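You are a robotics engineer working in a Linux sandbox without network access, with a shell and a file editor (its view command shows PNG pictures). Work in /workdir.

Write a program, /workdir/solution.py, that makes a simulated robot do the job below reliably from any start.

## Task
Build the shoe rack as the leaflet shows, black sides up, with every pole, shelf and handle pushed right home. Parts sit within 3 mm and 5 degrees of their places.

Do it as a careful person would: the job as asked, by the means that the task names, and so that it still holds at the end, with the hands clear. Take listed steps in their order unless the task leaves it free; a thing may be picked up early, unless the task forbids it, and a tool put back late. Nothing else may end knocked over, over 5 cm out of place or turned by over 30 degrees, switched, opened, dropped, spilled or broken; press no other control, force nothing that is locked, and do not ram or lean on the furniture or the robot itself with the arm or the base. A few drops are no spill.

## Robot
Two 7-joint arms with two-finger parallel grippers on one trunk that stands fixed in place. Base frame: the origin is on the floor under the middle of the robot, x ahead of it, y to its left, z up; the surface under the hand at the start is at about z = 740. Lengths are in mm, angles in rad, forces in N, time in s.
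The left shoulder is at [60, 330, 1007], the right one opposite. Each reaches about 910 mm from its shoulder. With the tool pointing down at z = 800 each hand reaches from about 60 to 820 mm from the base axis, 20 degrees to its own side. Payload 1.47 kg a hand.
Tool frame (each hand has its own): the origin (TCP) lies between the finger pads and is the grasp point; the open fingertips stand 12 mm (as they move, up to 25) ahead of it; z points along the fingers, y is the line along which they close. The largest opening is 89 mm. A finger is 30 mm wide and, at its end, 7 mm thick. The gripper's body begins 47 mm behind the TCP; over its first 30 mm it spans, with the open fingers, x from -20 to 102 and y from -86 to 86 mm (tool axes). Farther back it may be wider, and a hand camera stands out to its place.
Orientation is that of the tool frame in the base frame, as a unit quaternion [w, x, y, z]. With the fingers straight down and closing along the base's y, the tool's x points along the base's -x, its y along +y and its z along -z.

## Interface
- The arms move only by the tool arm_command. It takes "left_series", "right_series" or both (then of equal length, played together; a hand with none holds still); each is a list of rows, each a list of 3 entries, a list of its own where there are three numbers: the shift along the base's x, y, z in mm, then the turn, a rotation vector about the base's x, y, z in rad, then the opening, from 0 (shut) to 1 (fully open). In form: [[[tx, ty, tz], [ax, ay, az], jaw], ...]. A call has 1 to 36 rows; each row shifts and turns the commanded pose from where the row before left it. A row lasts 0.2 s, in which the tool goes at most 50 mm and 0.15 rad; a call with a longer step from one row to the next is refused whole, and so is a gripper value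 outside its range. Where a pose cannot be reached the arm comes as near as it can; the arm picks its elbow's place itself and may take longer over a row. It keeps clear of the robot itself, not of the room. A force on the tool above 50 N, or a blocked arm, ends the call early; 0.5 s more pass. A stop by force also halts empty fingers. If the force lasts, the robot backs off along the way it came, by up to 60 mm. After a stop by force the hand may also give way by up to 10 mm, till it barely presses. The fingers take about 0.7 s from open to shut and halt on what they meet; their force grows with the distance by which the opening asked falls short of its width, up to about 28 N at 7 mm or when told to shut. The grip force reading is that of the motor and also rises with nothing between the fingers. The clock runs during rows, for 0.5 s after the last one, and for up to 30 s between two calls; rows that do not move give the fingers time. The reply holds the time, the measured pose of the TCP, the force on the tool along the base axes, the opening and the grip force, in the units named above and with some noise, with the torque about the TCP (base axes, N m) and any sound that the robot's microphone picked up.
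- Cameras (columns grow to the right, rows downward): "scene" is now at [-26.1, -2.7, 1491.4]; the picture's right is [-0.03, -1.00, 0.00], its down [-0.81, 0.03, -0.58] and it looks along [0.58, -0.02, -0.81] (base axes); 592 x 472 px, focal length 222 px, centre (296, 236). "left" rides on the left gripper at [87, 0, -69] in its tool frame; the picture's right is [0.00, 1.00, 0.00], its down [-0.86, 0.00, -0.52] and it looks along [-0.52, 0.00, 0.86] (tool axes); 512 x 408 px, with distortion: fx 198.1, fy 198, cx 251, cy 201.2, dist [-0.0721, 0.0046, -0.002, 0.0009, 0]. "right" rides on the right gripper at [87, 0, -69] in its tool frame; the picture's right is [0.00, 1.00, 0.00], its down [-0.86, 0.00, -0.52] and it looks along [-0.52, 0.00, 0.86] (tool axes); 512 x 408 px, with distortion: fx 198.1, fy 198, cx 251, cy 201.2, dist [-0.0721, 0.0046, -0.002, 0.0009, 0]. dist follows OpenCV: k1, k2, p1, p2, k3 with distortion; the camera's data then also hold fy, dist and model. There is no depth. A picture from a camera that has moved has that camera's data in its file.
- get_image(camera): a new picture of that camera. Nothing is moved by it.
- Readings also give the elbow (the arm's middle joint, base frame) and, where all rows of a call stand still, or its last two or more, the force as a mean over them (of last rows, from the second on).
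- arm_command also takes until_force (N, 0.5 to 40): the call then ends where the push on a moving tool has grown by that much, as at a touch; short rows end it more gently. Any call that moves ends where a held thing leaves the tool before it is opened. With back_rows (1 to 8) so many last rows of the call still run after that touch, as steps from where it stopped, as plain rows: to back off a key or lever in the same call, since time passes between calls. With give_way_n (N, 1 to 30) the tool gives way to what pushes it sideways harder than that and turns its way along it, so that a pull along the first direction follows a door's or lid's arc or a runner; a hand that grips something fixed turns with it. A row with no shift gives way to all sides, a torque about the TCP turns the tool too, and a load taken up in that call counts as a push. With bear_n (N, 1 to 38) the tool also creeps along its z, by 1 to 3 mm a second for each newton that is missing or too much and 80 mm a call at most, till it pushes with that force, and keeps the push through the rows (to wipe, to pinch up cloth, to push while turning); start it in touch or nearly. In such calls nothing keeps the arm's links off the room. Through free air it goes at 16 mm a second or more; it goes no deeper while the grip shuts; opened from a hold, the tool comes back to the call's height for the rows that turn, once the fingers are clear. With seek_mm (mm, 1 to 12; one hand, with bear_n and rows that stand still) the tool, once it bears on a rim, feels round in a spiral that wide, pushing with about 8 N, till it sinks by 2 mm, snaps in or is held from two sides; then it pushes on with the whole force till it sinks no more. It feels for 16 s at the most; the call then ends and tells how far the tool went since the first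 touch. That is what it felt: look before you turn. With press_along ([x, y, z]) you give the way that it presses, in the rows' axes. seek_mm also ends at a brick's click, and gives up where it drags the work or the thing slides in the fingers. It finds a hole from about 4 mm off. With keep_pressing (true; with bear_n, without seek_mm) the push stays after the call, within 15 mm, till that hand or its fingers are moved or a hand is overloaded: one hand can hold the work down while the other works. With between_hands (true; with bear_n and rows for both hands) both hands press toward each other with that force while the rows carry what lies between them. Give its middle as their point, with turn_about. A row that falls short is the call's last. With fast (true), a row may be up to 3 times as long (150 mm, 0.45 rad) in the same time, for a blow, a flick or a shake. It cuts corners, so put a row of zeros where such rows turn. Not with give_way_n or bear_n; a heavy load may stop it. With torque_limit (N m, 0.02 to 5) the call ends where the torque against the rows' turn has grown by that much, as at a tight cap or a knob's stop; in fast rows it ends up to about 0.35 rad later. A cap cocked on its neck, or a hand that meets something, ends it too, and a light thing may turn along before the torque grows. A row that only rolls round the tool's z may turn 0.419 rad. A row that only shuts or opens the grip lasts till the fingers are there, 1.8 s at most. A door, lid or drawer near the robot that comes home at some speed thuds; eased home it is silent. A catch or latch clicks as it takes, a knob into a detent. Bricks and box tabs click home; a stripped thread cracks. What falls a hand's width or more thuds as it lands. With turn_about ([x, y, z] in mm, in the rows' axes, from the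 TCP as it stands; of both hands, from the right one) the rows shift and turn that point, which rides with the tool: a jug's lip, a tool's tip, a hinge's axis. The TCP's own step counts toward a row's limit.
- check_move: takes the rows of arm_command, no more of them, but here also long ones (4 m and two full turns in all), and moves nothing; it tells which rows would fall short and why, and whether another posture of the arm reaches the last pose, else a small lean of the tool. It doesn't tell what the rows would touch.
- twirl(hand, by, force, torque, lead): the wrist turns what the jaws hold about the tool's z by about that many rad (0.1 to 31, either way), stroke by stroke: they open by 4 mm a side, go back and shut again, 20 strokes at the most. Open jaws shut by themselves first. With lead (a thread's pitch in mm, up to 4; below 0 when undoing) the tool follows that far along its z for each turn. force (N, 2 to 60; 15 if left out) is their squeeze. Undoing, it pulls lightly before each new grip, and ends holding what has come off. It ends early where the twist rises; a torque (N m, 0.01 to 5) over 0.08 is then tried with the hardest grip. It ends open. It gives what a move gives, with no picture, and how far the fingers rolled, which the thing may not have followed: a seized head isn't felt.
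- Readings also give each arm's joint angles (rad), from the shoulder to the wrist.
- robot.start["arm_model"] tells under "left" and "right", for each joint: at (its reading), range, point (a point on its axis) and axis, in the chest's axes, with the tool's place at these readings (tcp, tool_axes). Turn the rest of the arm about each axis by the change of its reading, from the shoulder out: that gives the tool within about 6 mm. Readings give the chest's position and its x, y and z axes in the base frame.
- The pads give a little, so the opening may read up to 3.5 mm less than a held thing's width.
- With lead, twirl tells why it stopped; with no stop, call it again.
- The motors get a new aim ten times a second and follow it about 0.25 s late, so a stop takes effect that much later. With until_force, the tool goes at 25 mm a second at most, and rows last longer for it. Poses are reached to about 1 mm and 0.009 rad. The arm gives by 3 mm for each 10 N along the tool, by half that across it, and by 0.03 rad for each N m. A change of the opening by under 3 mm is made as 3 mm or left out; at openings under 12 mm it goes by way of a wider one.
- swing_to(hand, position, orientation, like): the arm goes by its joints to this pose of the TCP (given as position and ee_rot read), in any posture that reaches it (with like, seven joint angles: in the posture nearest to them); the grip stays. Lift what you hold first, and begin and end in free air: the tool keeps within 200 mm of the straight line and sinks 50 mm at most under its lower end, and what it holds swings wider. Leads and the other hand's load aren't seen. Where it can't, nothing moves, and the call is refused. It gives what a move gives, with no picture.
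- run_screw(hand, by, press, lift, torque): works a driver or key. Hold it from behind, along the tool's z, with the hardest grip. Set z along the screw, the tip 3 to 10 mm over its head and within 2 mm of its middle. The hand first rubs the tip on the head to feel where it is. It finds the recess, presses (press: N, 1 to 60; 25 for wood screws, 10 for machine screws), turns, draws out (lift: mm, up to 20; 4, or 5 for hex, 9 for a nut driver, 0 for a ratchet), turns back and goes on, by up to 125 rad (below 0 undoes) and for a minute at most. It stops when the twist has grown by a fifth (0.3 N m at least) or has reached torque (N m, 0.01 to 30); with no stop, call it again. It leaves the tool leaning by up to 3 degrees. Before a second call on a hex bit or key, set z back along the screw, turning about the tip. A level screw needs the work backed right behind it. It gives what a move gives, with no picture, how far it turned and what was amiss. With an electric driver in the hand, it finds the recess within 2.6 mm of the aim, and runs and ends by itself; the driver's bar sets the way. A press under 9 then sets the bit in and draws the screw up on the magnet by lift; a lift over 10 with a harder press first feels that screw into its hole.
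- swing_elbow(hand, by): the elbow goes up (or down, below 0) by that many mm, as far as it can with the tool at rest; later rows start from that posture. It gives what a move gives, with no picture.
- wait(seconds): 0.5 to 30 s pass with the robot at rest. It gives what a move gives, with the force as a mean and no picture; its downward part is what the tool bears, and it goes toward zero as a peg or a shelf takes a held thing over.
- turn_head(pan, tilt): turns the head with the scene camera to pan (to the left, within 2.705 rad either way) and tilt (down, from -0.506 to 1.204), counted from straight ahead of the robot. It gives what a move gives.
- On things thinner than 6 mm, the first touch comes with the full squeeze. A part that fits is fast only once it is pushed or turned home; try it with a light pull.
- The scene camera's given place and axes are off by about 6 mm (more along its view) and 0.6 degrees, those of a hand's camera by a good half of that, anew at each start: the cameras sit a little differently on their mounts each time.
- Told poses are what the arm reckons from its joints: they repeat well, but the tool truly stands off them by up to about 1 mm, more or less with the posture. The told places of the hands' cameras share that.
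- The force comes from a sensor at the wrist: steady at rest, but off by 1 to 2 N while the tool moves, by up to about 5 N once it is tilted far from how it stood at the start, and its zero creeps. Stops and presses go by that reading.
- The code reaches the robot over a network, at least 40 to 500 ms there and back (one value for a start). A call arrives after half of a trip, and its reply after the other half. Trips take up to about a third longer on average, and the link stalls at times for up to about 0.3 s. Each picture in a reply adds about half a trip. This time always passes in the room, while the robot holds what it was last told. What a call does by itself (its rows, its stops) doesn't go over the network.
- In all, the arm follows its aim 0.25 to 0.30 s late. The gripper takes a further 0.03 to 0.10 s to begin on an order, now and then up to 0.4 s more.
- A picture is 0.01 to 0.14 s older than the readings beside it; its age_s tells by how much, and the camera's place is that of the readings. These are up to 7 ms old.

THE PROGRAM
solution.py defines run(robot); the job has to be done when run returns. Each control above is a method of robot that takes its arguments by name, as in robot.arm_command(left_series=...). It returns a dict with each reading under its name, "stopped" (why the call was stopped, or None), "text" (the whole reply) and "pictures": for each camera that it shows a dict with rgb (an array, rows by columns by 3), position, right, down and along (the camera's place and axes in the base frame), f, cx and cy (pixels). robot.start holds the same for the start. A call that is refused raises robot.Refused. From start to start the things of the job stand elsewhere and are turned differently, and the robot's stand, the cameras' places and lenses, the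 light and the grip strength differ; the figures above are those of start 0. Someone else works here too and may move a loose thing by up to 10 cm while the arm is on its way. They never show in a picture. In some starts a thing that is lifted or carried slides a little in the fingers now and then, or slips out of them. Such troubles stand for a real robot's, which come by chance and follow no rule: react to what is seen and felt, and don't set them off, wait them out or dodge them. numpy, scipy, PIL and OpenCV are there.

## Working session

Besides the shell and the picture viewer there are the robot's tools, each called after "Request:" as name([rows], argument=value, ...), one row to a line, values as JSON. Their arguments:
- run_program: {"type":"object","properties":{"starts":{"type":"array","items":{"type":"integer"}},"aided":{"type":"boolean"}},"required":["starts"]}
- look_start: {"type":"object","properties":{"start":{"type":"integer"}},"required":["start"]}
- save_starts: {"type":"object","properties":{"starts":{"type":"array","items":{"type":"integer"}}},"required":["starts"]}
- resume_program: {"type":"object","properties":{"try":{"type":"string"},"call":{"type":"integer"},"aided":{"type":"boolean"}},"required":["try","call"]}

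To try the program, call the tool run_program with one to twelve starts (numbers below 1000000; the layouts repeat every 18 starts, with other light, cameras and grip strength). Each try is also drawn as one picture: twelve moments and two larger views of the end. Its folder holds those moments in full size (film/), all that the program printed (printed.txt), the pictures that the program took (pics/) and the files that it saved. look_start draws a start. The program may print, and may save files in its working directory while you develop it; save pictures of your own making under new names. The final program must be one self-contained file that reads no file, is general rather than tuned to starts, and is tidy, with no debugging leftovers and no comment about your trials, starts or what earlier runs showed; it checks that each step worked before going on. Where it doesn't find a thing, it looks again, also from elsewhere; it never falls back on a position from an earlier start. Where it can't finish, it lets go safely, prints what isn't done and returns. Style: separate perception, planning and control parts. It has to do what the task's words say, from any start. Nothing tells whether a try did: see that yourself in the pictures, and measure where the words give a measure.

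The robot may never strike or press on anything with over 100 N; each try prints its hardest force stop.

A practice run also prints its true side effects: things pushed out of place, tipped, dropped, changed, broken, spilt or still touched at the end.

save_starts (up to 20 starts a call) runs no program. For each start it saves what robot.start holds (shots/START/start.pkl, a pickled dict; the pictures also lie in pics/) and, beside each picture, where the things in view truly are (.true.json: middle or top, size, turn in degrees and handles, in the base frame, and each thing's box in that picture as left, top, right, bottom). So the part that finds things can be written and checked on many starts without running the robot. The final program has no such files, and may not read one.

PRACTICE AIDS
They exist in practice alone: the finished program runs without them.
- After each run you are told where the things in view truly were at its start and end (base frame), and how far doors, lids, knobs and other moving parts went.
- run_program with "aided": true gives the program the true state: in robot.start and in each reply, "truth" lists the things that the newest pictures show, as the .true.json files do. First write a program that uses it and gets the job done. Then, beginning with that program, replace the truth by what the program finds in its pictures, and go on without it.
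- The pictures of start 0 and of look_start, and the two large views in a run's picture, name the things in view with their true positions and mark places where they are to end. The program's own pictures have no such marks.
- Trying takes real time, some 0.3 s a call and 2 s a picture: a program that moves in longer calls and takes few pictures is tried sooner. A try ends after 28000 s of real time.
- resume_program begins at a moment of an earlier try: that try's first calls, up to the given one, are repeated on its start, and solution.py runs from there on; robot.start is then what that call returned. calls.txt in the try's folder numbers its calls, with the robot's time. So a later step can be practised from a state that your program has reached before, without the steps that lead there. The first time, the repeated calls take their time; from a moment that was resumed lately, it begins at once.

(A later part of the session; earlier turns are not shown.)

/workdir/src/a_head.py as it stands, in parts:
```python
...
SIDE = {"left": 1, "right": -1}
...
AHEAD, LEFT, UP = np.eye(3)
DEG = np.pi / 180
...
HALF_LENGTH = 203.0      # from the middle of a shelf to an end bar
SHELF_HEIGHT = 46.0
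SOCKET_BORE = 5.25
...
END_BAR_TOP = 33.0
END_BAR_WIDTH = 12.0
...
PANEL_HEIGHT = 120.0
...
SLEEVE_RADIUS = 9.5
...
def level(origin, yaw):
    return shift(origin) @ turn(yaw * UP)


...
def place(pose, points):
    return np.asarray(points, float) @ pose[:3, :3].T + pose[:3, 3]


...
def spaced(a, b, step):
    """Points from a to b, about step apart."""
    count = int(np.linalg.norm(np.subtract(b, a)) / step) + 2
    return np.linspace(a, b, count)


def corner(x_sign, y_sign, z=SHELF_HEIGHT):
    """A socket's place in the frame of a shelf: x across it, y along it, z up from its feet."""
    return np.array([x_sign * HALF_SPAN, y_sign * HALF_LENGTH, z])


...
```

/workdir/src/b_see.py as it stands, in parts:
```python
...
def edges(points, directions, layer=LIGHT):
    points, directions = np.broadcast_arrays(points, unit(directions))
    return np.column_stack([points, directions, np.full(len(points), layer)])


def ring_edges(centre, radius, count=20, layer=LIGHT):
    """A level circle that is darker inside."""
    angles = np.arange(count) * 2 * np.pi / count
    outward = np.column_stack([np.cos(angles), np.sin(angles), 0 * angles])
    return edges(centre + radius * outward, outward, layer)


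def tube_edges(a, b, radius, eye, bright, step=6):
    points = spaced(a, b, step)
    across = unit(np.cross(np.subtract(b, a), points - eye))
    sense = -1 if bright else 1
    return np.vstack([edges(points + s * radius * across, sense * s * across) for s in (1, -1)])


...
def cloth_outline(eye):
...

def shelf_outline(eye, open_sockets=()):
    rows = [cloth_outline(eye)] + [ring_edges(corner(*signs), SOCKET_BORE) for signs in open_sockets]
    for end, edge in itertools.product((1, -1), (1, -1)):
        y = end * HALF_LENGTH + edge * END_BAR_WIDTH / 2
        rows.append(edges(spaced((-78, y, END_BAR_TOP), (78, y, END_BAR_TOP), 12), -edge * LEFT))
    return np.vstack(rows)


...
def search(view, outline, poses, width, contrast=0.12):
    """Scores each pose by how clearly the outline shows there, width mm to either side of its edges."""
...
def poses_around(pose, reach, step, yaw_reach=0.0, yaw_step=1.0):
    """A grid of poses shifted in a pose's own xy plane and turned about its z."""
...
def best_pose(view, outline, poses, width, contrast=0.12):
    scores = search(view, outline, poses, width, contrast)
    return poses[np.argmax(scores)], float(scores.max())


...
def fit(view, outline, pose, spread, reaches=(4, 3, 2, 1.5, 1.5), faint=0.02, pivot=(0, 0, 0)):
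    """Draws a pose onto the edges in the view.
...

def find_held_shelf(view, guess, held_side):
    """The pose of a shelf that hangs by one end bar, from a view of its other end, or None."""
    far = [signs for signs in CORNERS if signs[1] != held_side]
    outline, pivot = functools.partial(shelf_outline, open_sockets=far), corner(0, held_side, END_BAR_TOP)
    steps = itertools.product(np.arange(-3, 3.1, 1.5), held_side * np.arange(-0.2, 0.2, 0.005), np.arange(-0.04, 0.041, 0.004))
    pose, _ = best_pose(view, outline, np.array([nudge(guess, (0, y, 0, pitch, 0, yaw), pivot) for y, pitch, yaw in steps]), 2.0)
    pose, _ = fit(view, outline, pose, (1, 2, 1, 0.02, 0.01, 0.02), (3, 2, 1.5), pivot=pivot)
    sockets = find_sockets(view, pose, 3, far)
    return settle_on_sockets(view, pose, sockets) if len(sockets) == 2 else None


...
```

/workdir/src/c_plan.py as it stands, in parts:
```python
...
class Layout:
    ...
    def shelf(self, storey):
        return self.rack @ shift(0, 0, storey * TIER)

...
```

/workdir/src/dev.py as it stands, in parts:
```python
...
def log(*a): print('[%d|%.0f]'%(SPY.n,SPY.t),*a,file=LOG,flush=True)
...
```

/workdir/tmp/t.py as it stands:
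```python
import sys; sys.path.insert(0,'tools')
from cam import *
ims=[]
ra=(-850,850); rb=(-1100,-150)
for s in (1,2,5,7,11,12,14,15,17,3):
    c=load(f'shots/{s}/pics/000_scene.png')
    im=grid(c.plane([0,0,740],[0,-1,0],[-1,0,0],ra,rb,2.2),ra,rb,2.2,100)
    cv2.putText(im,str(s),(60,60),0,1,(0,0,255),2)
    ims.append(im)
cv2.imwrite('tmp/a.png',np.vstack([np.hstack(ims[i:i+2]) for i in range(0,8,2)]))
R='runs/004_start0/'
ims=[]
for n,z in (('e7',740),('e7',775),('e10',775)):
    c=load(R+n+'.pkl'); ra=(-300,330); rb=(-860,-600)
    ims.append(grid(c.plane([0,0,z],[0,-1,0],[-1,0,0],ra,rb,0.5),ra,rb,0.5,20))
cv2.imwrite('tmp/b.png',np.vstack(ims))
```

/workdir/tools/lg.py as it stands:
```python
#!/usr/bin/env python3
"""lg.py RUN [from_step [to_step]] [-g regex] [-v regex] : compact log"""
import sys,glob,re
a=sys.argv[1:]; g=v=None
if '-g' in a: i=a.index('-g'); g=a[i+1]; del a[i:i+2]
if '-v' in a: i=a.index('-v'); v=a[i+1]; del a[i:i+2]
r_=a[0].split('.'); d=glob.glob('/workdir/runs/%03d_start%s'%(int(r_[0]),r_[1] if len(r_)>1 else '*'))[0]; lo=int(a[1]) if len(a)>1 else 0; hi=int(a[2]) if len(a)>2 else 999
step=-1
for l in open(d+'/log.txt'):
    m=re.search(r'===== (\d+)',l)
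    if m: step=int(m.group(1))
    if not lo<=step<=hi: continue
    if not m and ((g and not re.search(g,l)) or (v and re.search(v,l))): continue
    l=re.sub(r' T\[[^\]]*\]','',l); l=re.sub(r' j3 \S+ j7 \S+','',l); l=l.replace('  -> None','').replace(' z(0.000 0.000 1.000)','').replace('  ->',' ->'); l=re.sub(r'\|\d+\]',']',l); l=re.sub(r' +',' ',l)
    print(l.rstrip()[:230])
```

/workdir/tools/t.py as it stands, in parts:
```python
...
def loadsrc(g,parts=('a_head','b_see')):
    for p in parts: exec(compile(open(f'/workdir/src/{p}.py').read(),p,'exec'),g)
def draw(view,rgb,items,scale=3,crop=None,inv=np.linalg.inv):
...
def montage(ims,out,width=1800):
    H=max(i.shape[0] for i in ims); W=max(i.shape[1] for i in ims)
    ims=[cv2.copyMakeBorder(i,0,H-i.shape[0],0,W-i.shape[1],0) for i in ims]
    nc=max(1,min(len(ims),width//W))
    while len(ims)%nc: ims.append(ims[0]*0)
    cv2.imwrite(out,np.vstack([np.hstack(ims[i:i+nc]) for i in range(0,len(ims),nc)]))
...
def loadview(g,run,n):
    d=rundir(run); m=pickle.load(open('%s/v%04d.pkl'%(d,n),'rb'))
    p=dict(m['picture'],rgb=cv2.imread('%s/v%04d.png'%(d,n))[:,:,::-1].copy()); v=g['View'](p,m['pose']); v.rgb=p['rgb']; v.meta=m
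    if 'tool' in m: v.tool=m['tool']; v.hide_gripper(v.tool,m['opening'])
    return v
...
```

View /workdir/tmp/a.png

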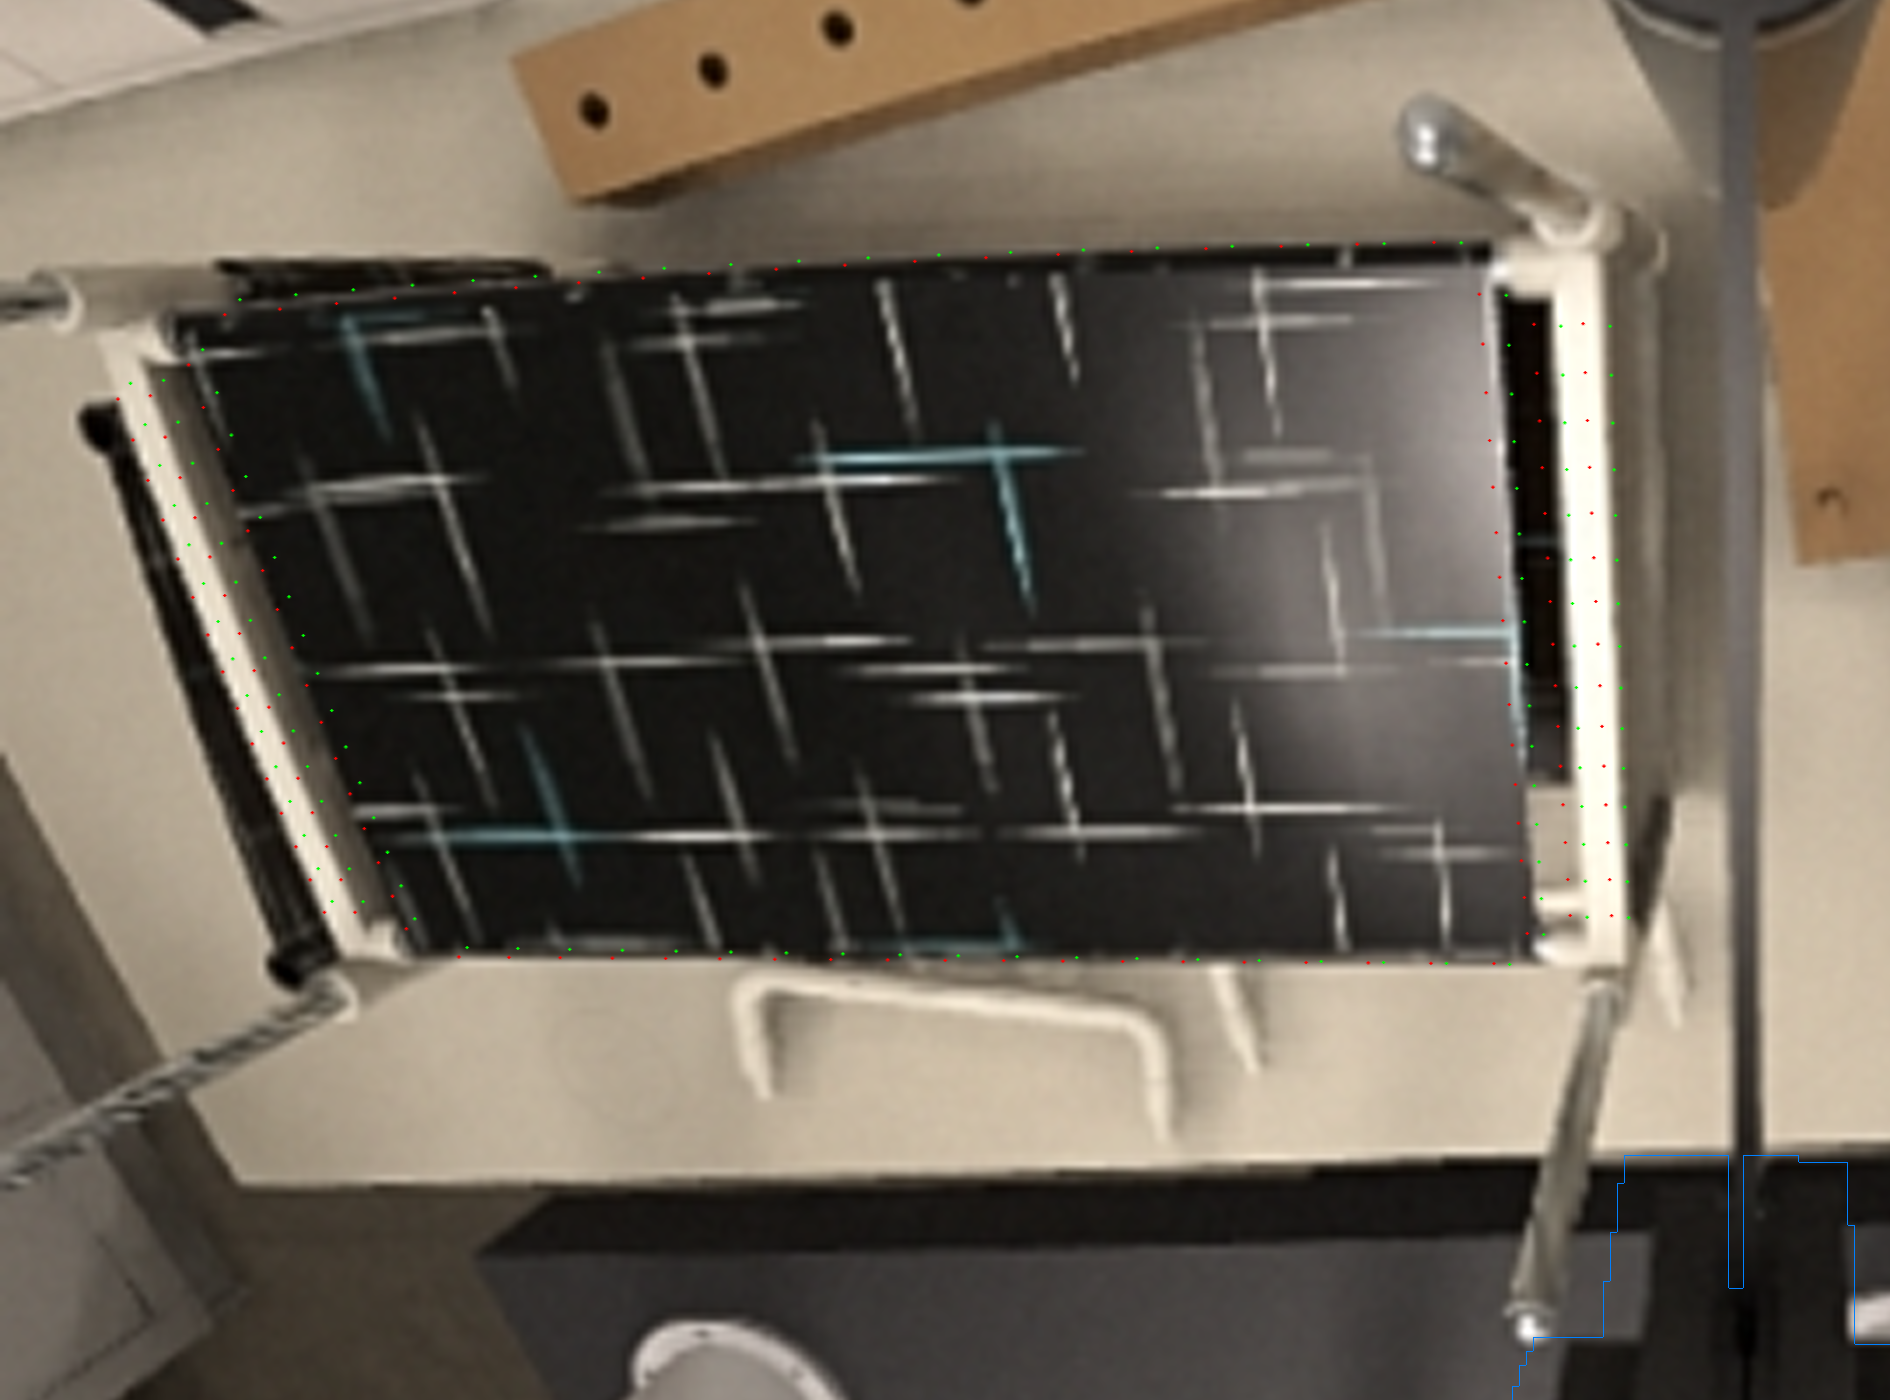

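```bash
cd /workdir; cat > tmp/trk.py <<'E'
import sys,re; sys.path.insert(0,'tools')
from t import *
G=globals(); loadsrc(G)
np.set_printoptions(precision=1,suppress=True)
def cases():
    for d in sorted(glob.glob('runs/04[0-9]_start*')):
        run='%d.%s'%(int(d[5:8]),d.split('start')[1]); step=None; view=None; pose=None
        try: L=open(d+'/log.txt').readlines()
        except: continue
        for l in L:
            m=re.search(r'===== (\d+)',l)
            if m: step=int(m.group(1))
            m=re.search(r'view (\d+) (left|right)',l)
            if m: view=(int(m.group(1)),m.group(2))
            m=re.search(r'find_shelf_outline +-> \(<(\S+) (\S+) (\S+) y(\S+)',l)
            if m: pose=[float(x) for x in m.groups()]
            if 'track_rack' in l and '->' in l: yield run,step,view,level(pose[:3],pose[3]*DEG)
def truth_end(V,pose,side):
    z=pose[2,3]+46+79-16.5; out=[]
    for x in (-1,1):
        c=place(pose,corner(x,side)); c[2]=z
        ps=[np.array(t['centre']) for t in V.meta['truth'] or [] if t['name'].endswith('pole') and np.linalg.norm(np.array(t['centre'])-c)<15]
        if not ps: return None
        out.append(ps[0])
    return np.array(out)
if __name__=='__main__':
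    rows=[]
    for run,step,(n,hand),pose in cases():
        V=loadview(G,run,n); side=SIDE[hand]; T=truth_end(V,pose,side)
        if T is None: continue
        def err(p):
            e=place(p,[corner(-1,side),corner(1,side)])-T; e=e@p[:3,:3]; return [e[:,0].mean(),side*e[0,1],side*e[1,1]]
        p2,s=find_rack_end(V,pose,side) if 'find_rack_end' in G else (pose,0)
        rows.append([step,*err(pose),*err(p2),s])
        if np.abs(rows[-1][1:7]).max()>2.4: print(run,step,n,hand,np.array(rows[-1][1:7]),'%.2f'%s)
    R=np.array(rows); print(len(R))
    for st in sorted(set(R[:,0])):
        r=R[R[:,0]==st][:,1:]; print(st,len(r),'mean',r.mean(0),'sd',r.std(0),'minsup %.2f'%r[:,-1].min())
E
python3 - <<'E'
import re
p='/workdir/src/b_see.py'; s=open(p).read()
s=s.replace('''def shelf_outline(eye, open_sockets=()):
    rows = [cloth_outline(eye)] + [ring_edges(corner(*signs), SOCKET_BORE) for signs in open_sockets]
    for end, edge in itertools.product((1, -1), (1, -1)):
        y = end * HALF_LENGTH + edge * END_BAR_WIDTH / 2
        rows.append(edges(spaced((-78, y, END_BAR_TOP), (78, y, END_BAR_TOP), 12), -edge * LEFT))
    return np.vstack(rows)
''','''def end_bar_outline(side, step):
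    ys = {edge: side * HALF_LENGTH + edge * END_BAR_WIDTH / 2 for edge in (1, -1)}
    return np.vstack([edges(spaced((-78, y, END_BAR_TOP), (78, y, END_BAR_TOP), step), -edge * LEFT) for edge, y in ys.items()])


def shelf_outline(eye, open_sockets=()):
    rings = [ring_edges(corner(*signs), SOCKET_BORE) for signs in open_sockets]
    return np.vstack([cloth_outline(eye), end_bar_outline(1, 12), end_bar_outline(-1, 12)] + rings)


def shelf_end_outline(eye, side):
    """One end bar, and the cloth's long edges in that half of the shelf."""
    cloth = cloth_outline(eye)
    return np.vstack([cloth[(cloth[:, 1] * side > -40) & (np.abs(cloth[:, 1]) < 180)], end_bar_outline(side, 8)])
''')
s=s.replace('''def find_held_shelf(''','''def find_rack_end(view, guess, side):
    """A level shelf that is known to a few mm, by its end under the camera. Returns the pose and the share backed."""
    outline = functools.partial(shelf_end_outline, side=side)
    pose, _ = best_pose(view, outline, poses_around(guess, (0, 12), 0.5), 2.5, 0.3)
    return fit(view, outline, pose, (2, 2, 0, 0, 0, 0.005), (2, 1.5, 1.5), pivot=corner(0, side))


def find_held_shelf(''')
open(p,'w').write(s)
E
time python3 tmp/trk.py
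```

```text
42.10 9 238 left [ 0.3 -1.  -0.6 -2.2 -4.2 -4.2] 0.79
42.10 16 494 right [-0.  -1.4 -1.4 -0.  -5.9 -6.1] 0.89
42.10 16 511 left [-1.5 -1.7 -1.  -1.4 -4.  -3.8] 0.93
42.12 9 238 left [ 0.4 -0.2 -0.8 -2.2 -3.3 -4. ] 0.80
42.12 16 496 right [-1.1 -3.4 -2.8 -1.3 -4.2 -3.4] 0.69
42.12 16 512 left [ 0.3  0.4 -0.6  0.7 -4.9 -6.5] 0.84
42.13 14 445 right [-1.2 -4.6 -7.1 -1.3 -0.4 -2.5] 0.99
42.13 14 451 right [-0.9 -3.8 -6.3 -1.   0.1 -2.1] 0.97
42.13 14 457 right [-0.3 -4.2 -6.9 -0.5  0.  -2.3] 0.98
42.13 14 462 right [-0.6 -4.8 -7.3 -0.8 -0.3 -2.3] 0.95
42.13 14 467 right [ 0.5 -6.1 -8.7  0.3 -0.7 -2.8] 0.94
42.14 7 203 right [-2.2 -0.3  0.5 -2.4 -0.6  0.4] 0.95
42.14 9 252 right [-0.1 -0.8 -0.5 -2.3 -3.9 -3.9] 0.81
42.15 9 236 left [ 0.7  0.5  0.9 -1.7 -2.9 -3. ] 0.80
42.15 16 487 right [-0.8 -2.1 -1.3 -0.9 -8.2 -7.2] 0.69
42.15 16 501 left [ 1.   0.4 -0.4  1.1 -4.3 -5.5] 0.85
42.16 16 486 right [ 0.1 -3.3 -3.7 -0.6 -6.5 -6.9] 0.83
42.16 16 510 right [ 0.1 -1.4 -2.  -0.2 -7.  -7.5] 0.91
42.16 16 523 left [ 1.9 -1.2  0.3  1.4 -4.8 -3.3] 0.81
42.19 16 497 right [-0.4 -1.8 -2.  -0.6 -6.6 -6.5] 0.87
42.19 16 510 left [ 0.6  1.1  1.2  1.2 -3.8 -4.3] 0.81
42.4 9 236 left [ 1.7 -0.9  0.2 -0.3 -3.6 -2.7] 0.81
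42.4 9 252 right [ 1.  -1.4 -2.4  1.1 -1.4 -2.5] 0.92
42.4 14 453 right [ 0.4 -3.2 -4.2  0.2 -2.2 -2.8] 1.00
42.4 16 483 right [  1.5  -7.7  -8.1   1.5  -9.4 -10. ] 0.93
42.4 16 497 left [ 1.7 -0.5  0.1  2.  -4.  -3.9] 0.84
42.5 7 197 right [-0.9 -4.1 -5.  -1.3 -1.3 -2. ] 0.97
42.5 9 251 right [ 0.7 -5.4 -5.9  1.  -3.9 -4.6] 0.94
42.5 14 455 right [-1.3 -5.4 -5.9 -1.5 -1.4 -1.6] 0.99
42.5 16 487 right [-0.9 -7.9 -7.6 -0.9 -8.9 -8.9] 0.92
42.5 16 503 left [ 1.1 -1.  -1.8  1.5 -4.6 -6.2] 0.83
42.5 16 507 left [ 0.3 -1.1 -1.6  1.1 -4.8 -6.3] 0.84
42.6 9 239 left [-0.7 -1.9 -3.3 -0.6 -1.5 -3. ] 0.83
42.6 9 257 right [ 1.  -0.6 -1.6 -1.2 -3.9 -5.1] 0.81
42.6 14 465 right [ 0.4 -3.  -5.   0.1  0.3 -1.2] 0.96
42.6 15 482 left [-2.7 -4.2 -7.4 -2.5  1.3 -1.9] 0.95
42.6 15 491 left [-3.1 -0.8 -3.5 -2.8  0.9 -2.2] 0.99
42.6 16 505 right [ 0.5 -2.7 -3.8  0.3 -6.5 -8. ] 0.82
42.6 16 523 left [-0.1 -1.4 -3.4  0.1 -6.9 -9.2] 0.68
42.8 9 250 left [ 1.3 -0.6  0.1 -0.5 -2.6 -2.4] 0.80
42.8 9 266 right [ 0.7  0.9  0.9 -2.  -3.  -3. ] 0.81
42.8 16 500 right [ 0.8 -0.4 -0.   0.7 -5.4 -4.9] 0.85
42.8 16 514 left [ 0.6 -1.1 -0.4  0.6 -5.6 -5.1] 0.73
42.9 9 276 right [ 1.2 -0.9 -0.7 -0.6 -3.7 -3.8] 0.81
42.9 16 513 right [ 0.4 -1.3 -0.9  1.7 -4.5 -4.4] 0.80
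42.9 16 530 left [ 0.6 -1.4 -1.8  2.8 -4.4 -5.2] 0.83
96
7.0 12 mean [-0.7 -0.3 -0.8 -0.8 -0.1 -0.6  1. ] sd [0.9 1.3 1.5 0.9 0.7 0.8 0. ] minsup 0.95
8.0 12 mean [-0.4 -0.1 -0.4 -0.4 -0.  -0.3  1. ] sd [1.  0.6 1.1 0.9 0.5 0.9 0. ] minsup 0.99
9.0 24 mean [ 0.6 -0.7 -1.  -0.3 -1.8 -2.2  0.8] sd [0.7 1.2 1.4 1.2 1.6 1.5 0.1] minsup 0.67
14.0 15 mean [-0.7 -2.7 -3.9 -0.8 -0.5 -1.5  1. ] sd [0.7 2.  2.9 0.6 0.7 1.  0. ] minsup 0.94
15.0 11 mean [-1.  -0.5 -1.2 -0.8  0.5 -0.5  1. ] sd [1.2 1.4 2.3 1.1 0.5 1.  0. ] minsup 0.95
16.0 22 mean [ 0.3 -1.9 -2.   0.5 -5.7 -6.   0.8] sd [0.9 2.2 2.3 1.1 1.6 1.8 0.1] minsup 0.68
real	0m2.993s
user	0m2.992s
sys	0m0.180s
```

```bash
cd /workdir; cat > tmp/x.py <<'E'
import sys; sys.path.insert(0,'tmp')
from trk import *
ims=[]
for run,step,(n,hand),pose in cases():
    if (run,n) in (('42.4',483),('42.5',487),('42.5',251),('42.10',238),('42.6',523),('42.15',487)):
        V=loadview(G,run,n); ims.append(draw(V,V.rgb,[],2,(90,0,420,300)))
montage(ims,'tmp/a.png',2100)
E
python3 tmp/x.py
```

```text
(no output)
```

View /workdir/tmp/a.png

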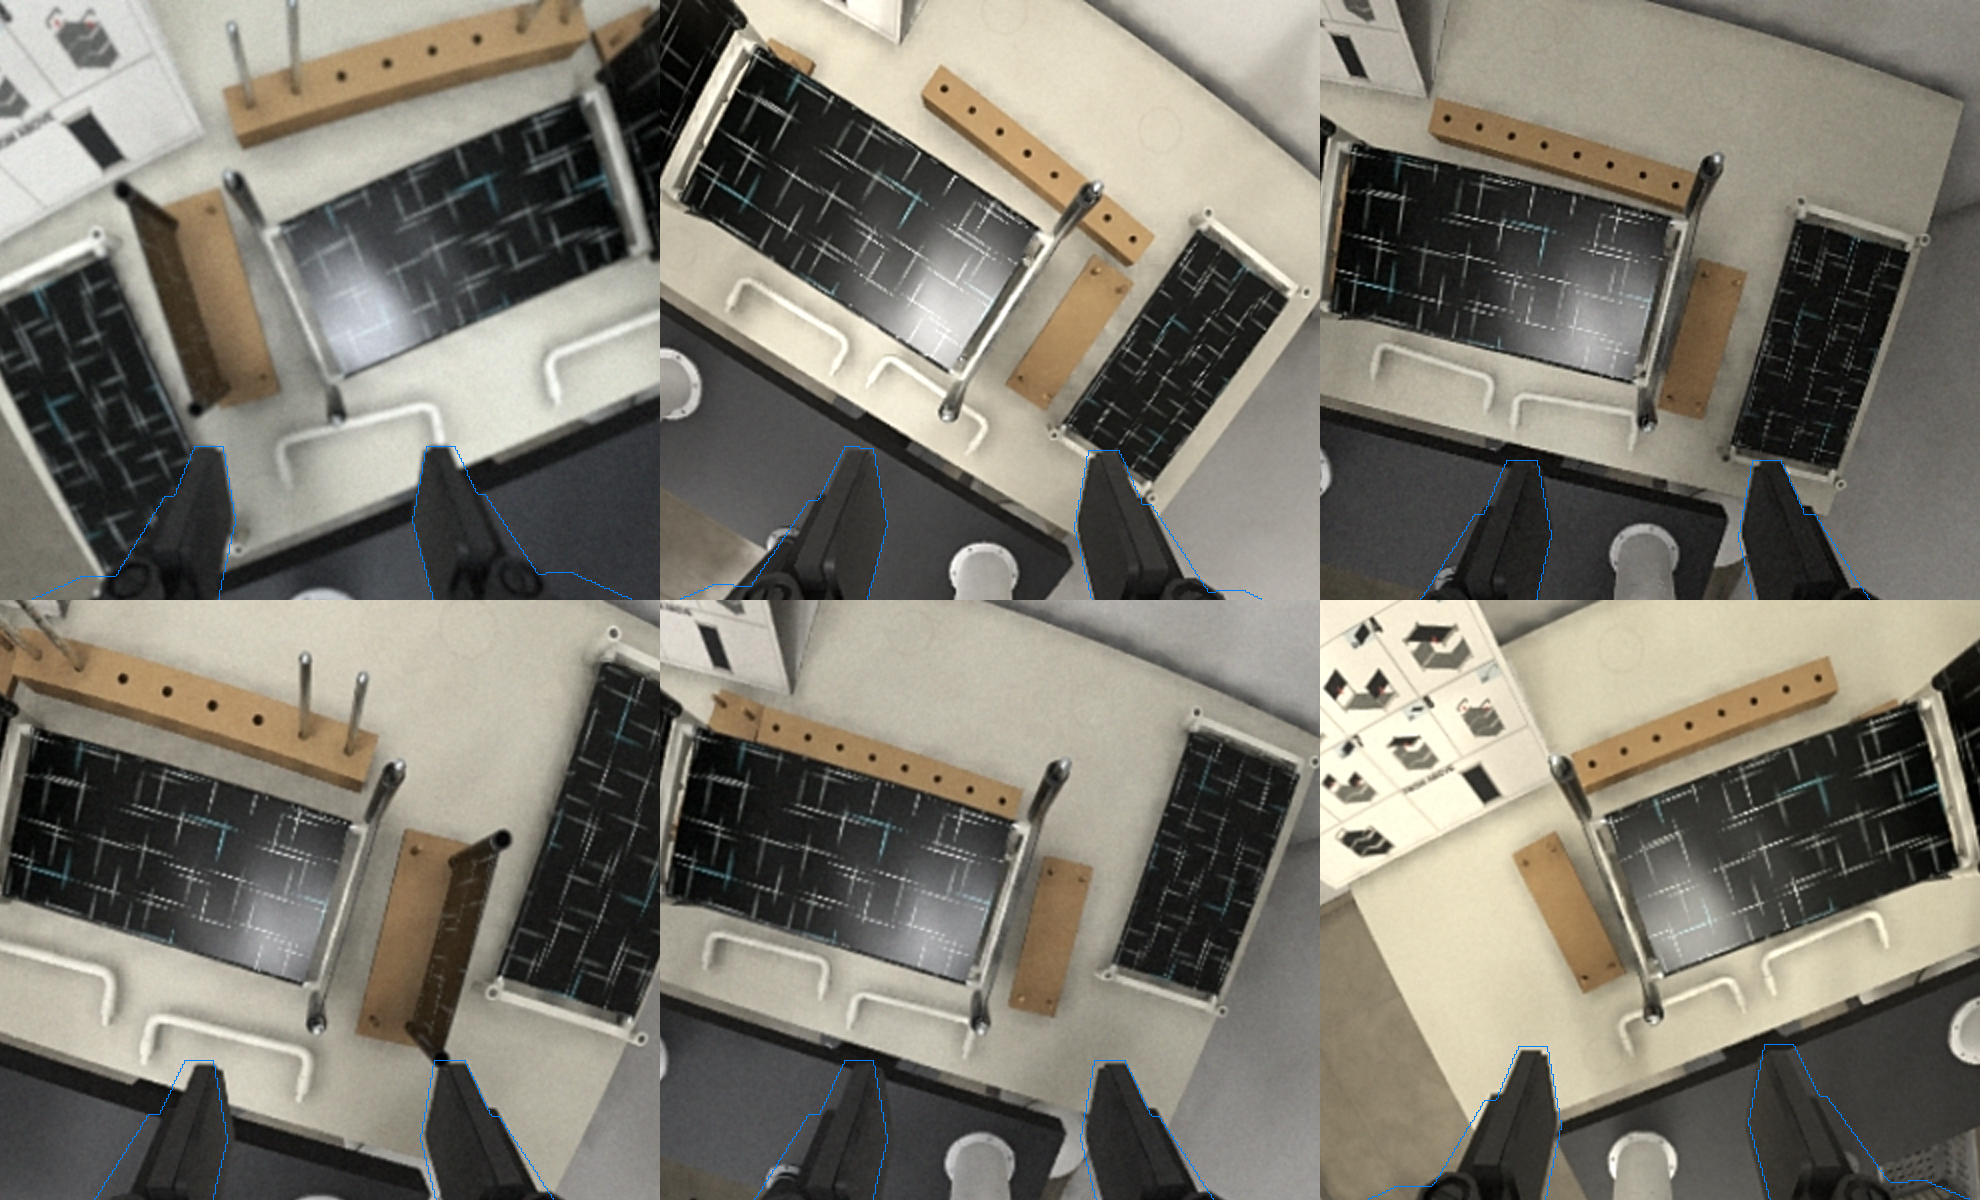

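```bash
cd /workdir; python3 - <<'E'
p='/workdir/src/b_see.py'; s=open(p).read()
s=s.replace('''def shelf_end_outline(eye, side):
    """One end bar, and the cloth's long edges in that half of the shelf."""
    cloth = cloth_outline(eye)
    return np.vstack([cloth[(cloth[:, 1] * side > -40) & (np.abs(cloth[:, 1]) < 180)], end_bar_outline(side, 8)])
''','''def rack_end_outline(eye, side, with_panel):
    """The cloth's long edges in one half of a shelf, and the end bar or the sleeves of the panel that hides it."""
    cloth = cloth_outline(eye)
    sleeves = [tube_edges(corner(x, side, SHELF_HEIGHT + 45), corner(x, side, SHELF_HEIGHT + PANEL_HEIGHT), SLEEVE_RADIUS, eye, False)
               for x in (1, -1)]
    return np.vstack([cloth[(cloth[:, 1] * side > -40) & (np.abs(cloth[:, 1]) < 180)],
                      *(sleeves if with_panel else [end_bar_outline(side, 8)])])
''')
s=s.replace('''def find_rack_end(view, guess, side):''','''def find_rack_end(view, guess, side, with_panel):''')
s=s.replace('''functools.partial(shelf_end_outline, side=side)''','''functools.partial(rack_end_outline, side=side, with_panel=with_panel)''')
s=s.replace("poses_around(guess, (0, 12), 0.5), 2.5, 0.3)","poses_around(guess, (0, 16), 0.5), 2.5, 0.3)")
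open(p,'w').write(s)
E
sed -i 's/find_rack_end(V,pose,side)/find_rack_end(V,pose,side,step in (9,16))/' tmp/trk.py; python3 tmp/trk.py
```

```text
42.12 16 496 right [-1.1 -3.4 -2.8 -1.4 -1.7 -0.3] 0.93
42.13 9 242 right [ 0.5 -0.  -1.6  1.7  0.6 -2.4] 0.98
42.13 14 445 right [-1.2 -4.6 -7.1 -1.3 -0.4 -2.5] 0.99
42.13 14 451 right [-0.9 -3.8 -6.3 -1.   0.1 -2.1] 0.97
42.13 14 457 right [-0.3 -4.2 -6.9 -0.5  0.  -2.3] 0.98
42.13 14 462 right [-0.6 -4.8 -7.3 -0.8 -0.3 -2.3] 0.95
42.13 14 467 right [ 0.5 -6.1 -8.7  0.3 -0.7 -2.8] 0.94
42.14 7 203 right [-2.2 -0.3  0.5 -2.4 -0.6  0.4] 0.95
42.16 9 257 right [ 0.8 -1.  -1.2  0.4 -2.4 -2. ] 0.99
42.16 16 486 right [ 0.1 -3.3 -3.7 -0.5 -1.3 -0.9] 0.97
42.16 16 523 left [ 1.9 -1.2  0.3  2.9 -0.6  0.1] 0.91
42.4 9 252 right [ 1.  -1.4 -2.4  1.3 -1.8 -3.1] 0.94
42.4 14 453 right [ 0.4 -3.2 -4.2  0.2 -2.2 -2.8] 1.00
42.4 16 483 right [ 1.5 -7.7 -8.1  1.6 -3.8 -3.9] 0.98
42.4 16 497 left [ 1.7 -0.5  0.1  2.9  1.   0.4] 0.94
42.5 7 197 right [-0.9 -4.1 -5.  -1.3 -1.3 -2. ] 0.97
42.5 9 251 right [ 0.7 -5.4 -5.9  1.2 -3.6 -4.3] 0.99
42.5 14 455 right [-1.3 -5.4 -5.9 -1.5 -1.4 -1.6] 0.99
42.5 16 487 right [-0.9 -7.9 -7.6 -0.6 -2.6 -2.4] 0.94
42.5 16 503 left [ 1.1 -1.  -1.8  2.9  0.1 -2.2] 0.90
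42.5 16 507 left [ 0.3 -1.1 -1.6  2.6  0.3 -2.1] 0.89
42.6 9 239 left [-0.7 -1.9 -3.3 -0.2 -1.2 -3.2] 0.99
42.6 14 465 right [ 0.4 -3.  -5.   0.1  0.3 -1.2] 0.96
42.6 15 482 left [-2.7 -4.2 -7.4 -2.5  1.3 -1.9] 0.95
42.6 15 491 left [-3.1 -0.8 -3.5 -2.8  0.9 -2.2] 0.99
42.6 16 505 right [ 0.5 -2.7 -3.8  0.9 -1.5 -2.6] 0.84
42.6 16 523 left [-0.1 -1.4 -3.4  0.9 -1.2 -3.7] 0.89
96
7.0 12 mean [-0.7 -0.3 -0.8 -0.8 -0.1 -0.6  1. ] sd [0.9 1.3 1.5 0.9 0.7 0.8 0. ] minsup 0.95
8.0 12 mean [-0.4 -0.1 -0.4 -0.4 -0.  -0.3  1. ] sd [1.  0.6 1.1 0.9 0.5 0.9 0. ] minsup 0.99
9.0 24 mean [ 0.6 -0.7 -1.   0.9 -0.7 -1.2  1. ] sd [0.7 1.2 1.4 0.9 1.1 1.4 0. ] minsup 0.92
14.0 15 mean [-0.7 -2.7 -3.9 -0.8 -0.5 -1.5  1. ] sd [0.7 2.  2.9 0.6 0.7 1.  0. ] minsup 0.94
15.0 11 mean [-1.  -0.5 -1.2 -0.8  0.5 -0.5  1. ] sd [1.2 1.4 2.3 1.1 0.5 1.  0. ] minsup 0.95
16.0 22 mean [ 0.3 -1.9 -2.   0.9 -0.6 -1.2  0.9] sd [0.9 2.2 2.3 1.3 1.3 1.3 0. ] minsup 0.84
```

```bash
cd /workdir; python3 tools/lg.py 42.19 17 17 -v 'route|best_stance' | cut -c1-200 | head -48
```

```text
[571] ===== 17 left handle
[572] travel right at <424.5 -326.6 1180.3 y-5.86 z(0.042 0.004 -0.999)> F[0.1 0.2 0.1] o0.0 sw2
[573] travel right at <298.9 -446.7 1180.0 y-25.77 z(0.002 -0.000 -1.000)> F[0.4 0.3 0.1] o0.0 sw17
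[574] travel left at <299.4 432.6 1179.7 y23.18 z(-0.003 0.005 -1.000)> F[0.1 0.1 0.6] o0.0 sw35
[575] grip -> 26.100 left at <299.4 432.6 1179.8 y23.18 z(-0.003 0.005 -1.000)> F[0.1 0. 0.5] o26.1 sw35
[576] travel left at <308.5 282.6 1035.6 y58.08 z(0.162 0.098 -0.982)> F[ 0.1 -0.3 0.9] o26.1 sw-9
[577] travel left at <318.3 132.5 892.1 y95.20 z(0.240 0.268 -0.933)> F[ 0.4 -1.4 0.8] o26.1 sw-27
[578] >> left hand out of reach, approached as far as the arm can: row 1
[578] raise_elbow left at <318.5 132.5 891.4 y95.12 z(0.242 0.267 -0.933)> F[ 0.2 -1. 1.1] o26.1 sw-7
[579] view 579 left
[579] find_on_table -> (<320.4 128.1 748.5 y2.57>, 0.799)
[579] find_handle -> <320.4 128.1 748.5 y2.57>
[579] best_hold -> <49.0 8.0 17.6 y90.00 z(0.208 0.000 -0.978)>
[580] travel left at <368.1 137.5 800.8 y92.39 z(0.205 0.013 -0.979)> F[ 0.6 -0.1 1.4] o26.1 sw-1
[581] view 581 left
[581] find_on_table -> (<322.2 127.8 748.5 y2.82>, 0.647)
[581] find_handle -> <322.2 127.8 748.5 y2.82>
[582] align left at <369.3 138.3 801.3 y92.60 z(0.205 0.007 -0.979)> F[ 0.2 -0.1 0.9] o26.1 sw-1
[583] touch -> True left at <369.9 138.3 767.5 y92.60 z(0.207 0.009 -0.978)> F[0.1 0.2 1.5] o26.1 sw0
[585] grip -> 14.800 left at <369.8 138.2 768.6 y92.60 z(0.205 0.007 -0.979)> F[0. 0. 1.] o14.8 sw0
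[587] travel left at <300.1 277.4 1056.2 y92.27 z(0.205 0.007 -0.979)> F[ 0.4 -0.3 0.2] o14.8 sw10
[588] travel left at <345.0 274.8 1114.4 y64.28 z(0.286 0.059 -0.956)> F[ 0.2 -0.5 0.8] o14.8 sw15
[589] travel left at <390.5 270.7 1171.4 y34.19 z(0.377 0.067 -0.924)> F[ 0. -0.3 1.2] o14.8 sw21
[590] travel left at <435.3 266.7 1227.9 y2.07 z(0.458 0.020 -0.889)> F[ 0.1 -0.1 1.2] o14.8 sw29
[591] view 591 left
[591] HELD handle truth-belief [-0.2 -0.3 1.1] tilt 102 yaw -150.0
[591] find_sockets -> {(-1, 1):[ 420.8 189.7 1128. ], (1, 1):[ 623.4 197.1 1128. ]}
[592] travel left at <444.1 189.0 1228.1 y5.18 z(0.249 -0.436 -0.865)> F[0. 1.9 0.3] o14.8 sw36
[593] >> left hand out of reach, approached as far as the arm can: row 1
[593] raise_elbow left at <443.4 189.4 1228.0 y5.30 z(0.249 -0.436 -0.865)> F[0.1 1.8 0.5] o14.8 sw20
[594] travel left at <452.1 111.6 1223.2 y2.20 z(0.031 -0.798 -0.602)> F[-0.7 4.2 -1. ] o14.8 sw19
[595] view 595 left
[595] HELD handle truth-belief [-0.1 -0.4 1.7] tilt 51 yaw 93.0
[595] find_held_handle -> <443.6 132.4 1172.5 y-87.89 z(-0.029 0.699 0.715)>
[596] travel left at <490.0 162.5 1263.9 y2.02 z(0.035 -0.969 -0.246)> F[-1.4 4.4 -1.4] o14.8 sw21
[597] travel left at <528.0 214.0 1218.8 y2.01 z(0.035 -0.988 0.152)> F[-3.2 5.8 -2.5] o14.8 sw20
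[598] travel left at <528.4 215.1 1197.7 y2.01 z(0.035 -0.988 0.152)> F[-3.1 6.2 -2.1] o14.8 sw22
[602] align left at <529.5 214.9 1198.1 y2.06 z(0.035 -0.988 0.150)> F[-2.9 5.6 -1.9] o14.8 sw21
[603] touch -> True left at <529.4 215.0 1184.5 y2.04 z(0.035 -0.987 0.155)> F[-2.6 4.8 -2.7] o14.8 sw23
[611] press -> (1176.652, 39.500) left at <529.1 213.5 1177.0 y1.95 z(0.034 -0.988 0.152)> F[-2.8 3.2 3.8] o14.8 sw24
[612] grip -> 29.600 left at <528.9 211.5 1179.1 y2.03 z(0.035 -0.987 0.159)> F[-2.8 6. -1.9] o29.6 sw24
[614] grip -> 0.000 left at <527.0 274.8 1165.7 y2.06 z(0.035 -0.989 0.144)> F[-2.8 5.9 -1.8] o0.0 sw28
[615] travel left at <529.0 246.4 1188.3 y-1.84 z(0.018 -0.917 -0.398)> F[-1.2 4.4 -1. ] o0.0 sw10
[616] travel left at <530.2 218.5 1211.8 y-8.82 z(0.071 -0.562 -0.824)> F[-0.1 2.6 -0.1] o0.0 sw-18
[619] travel left at <532.2 190.4 1234.1 y-16.75 z(0.166 -0.047 -0.985)> F[0.3 0.5 0.7] o0.0 sw-43
[620] >> left hand out of reach, approached as far as the arm can: row 1
[620] raise_elbow left at <532.3 190.8 1234.0 y-16.63 z(0.166 -0.046 -0.985)> F[0.2 0.8 0.6] o0.0 sw-24
[620] align left at <532.3 190.8 1234.0 y-16.63 z(0.166 -0.046 -0.985)> F[0.2 0.8 0.6] o0.0 sw-24
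```

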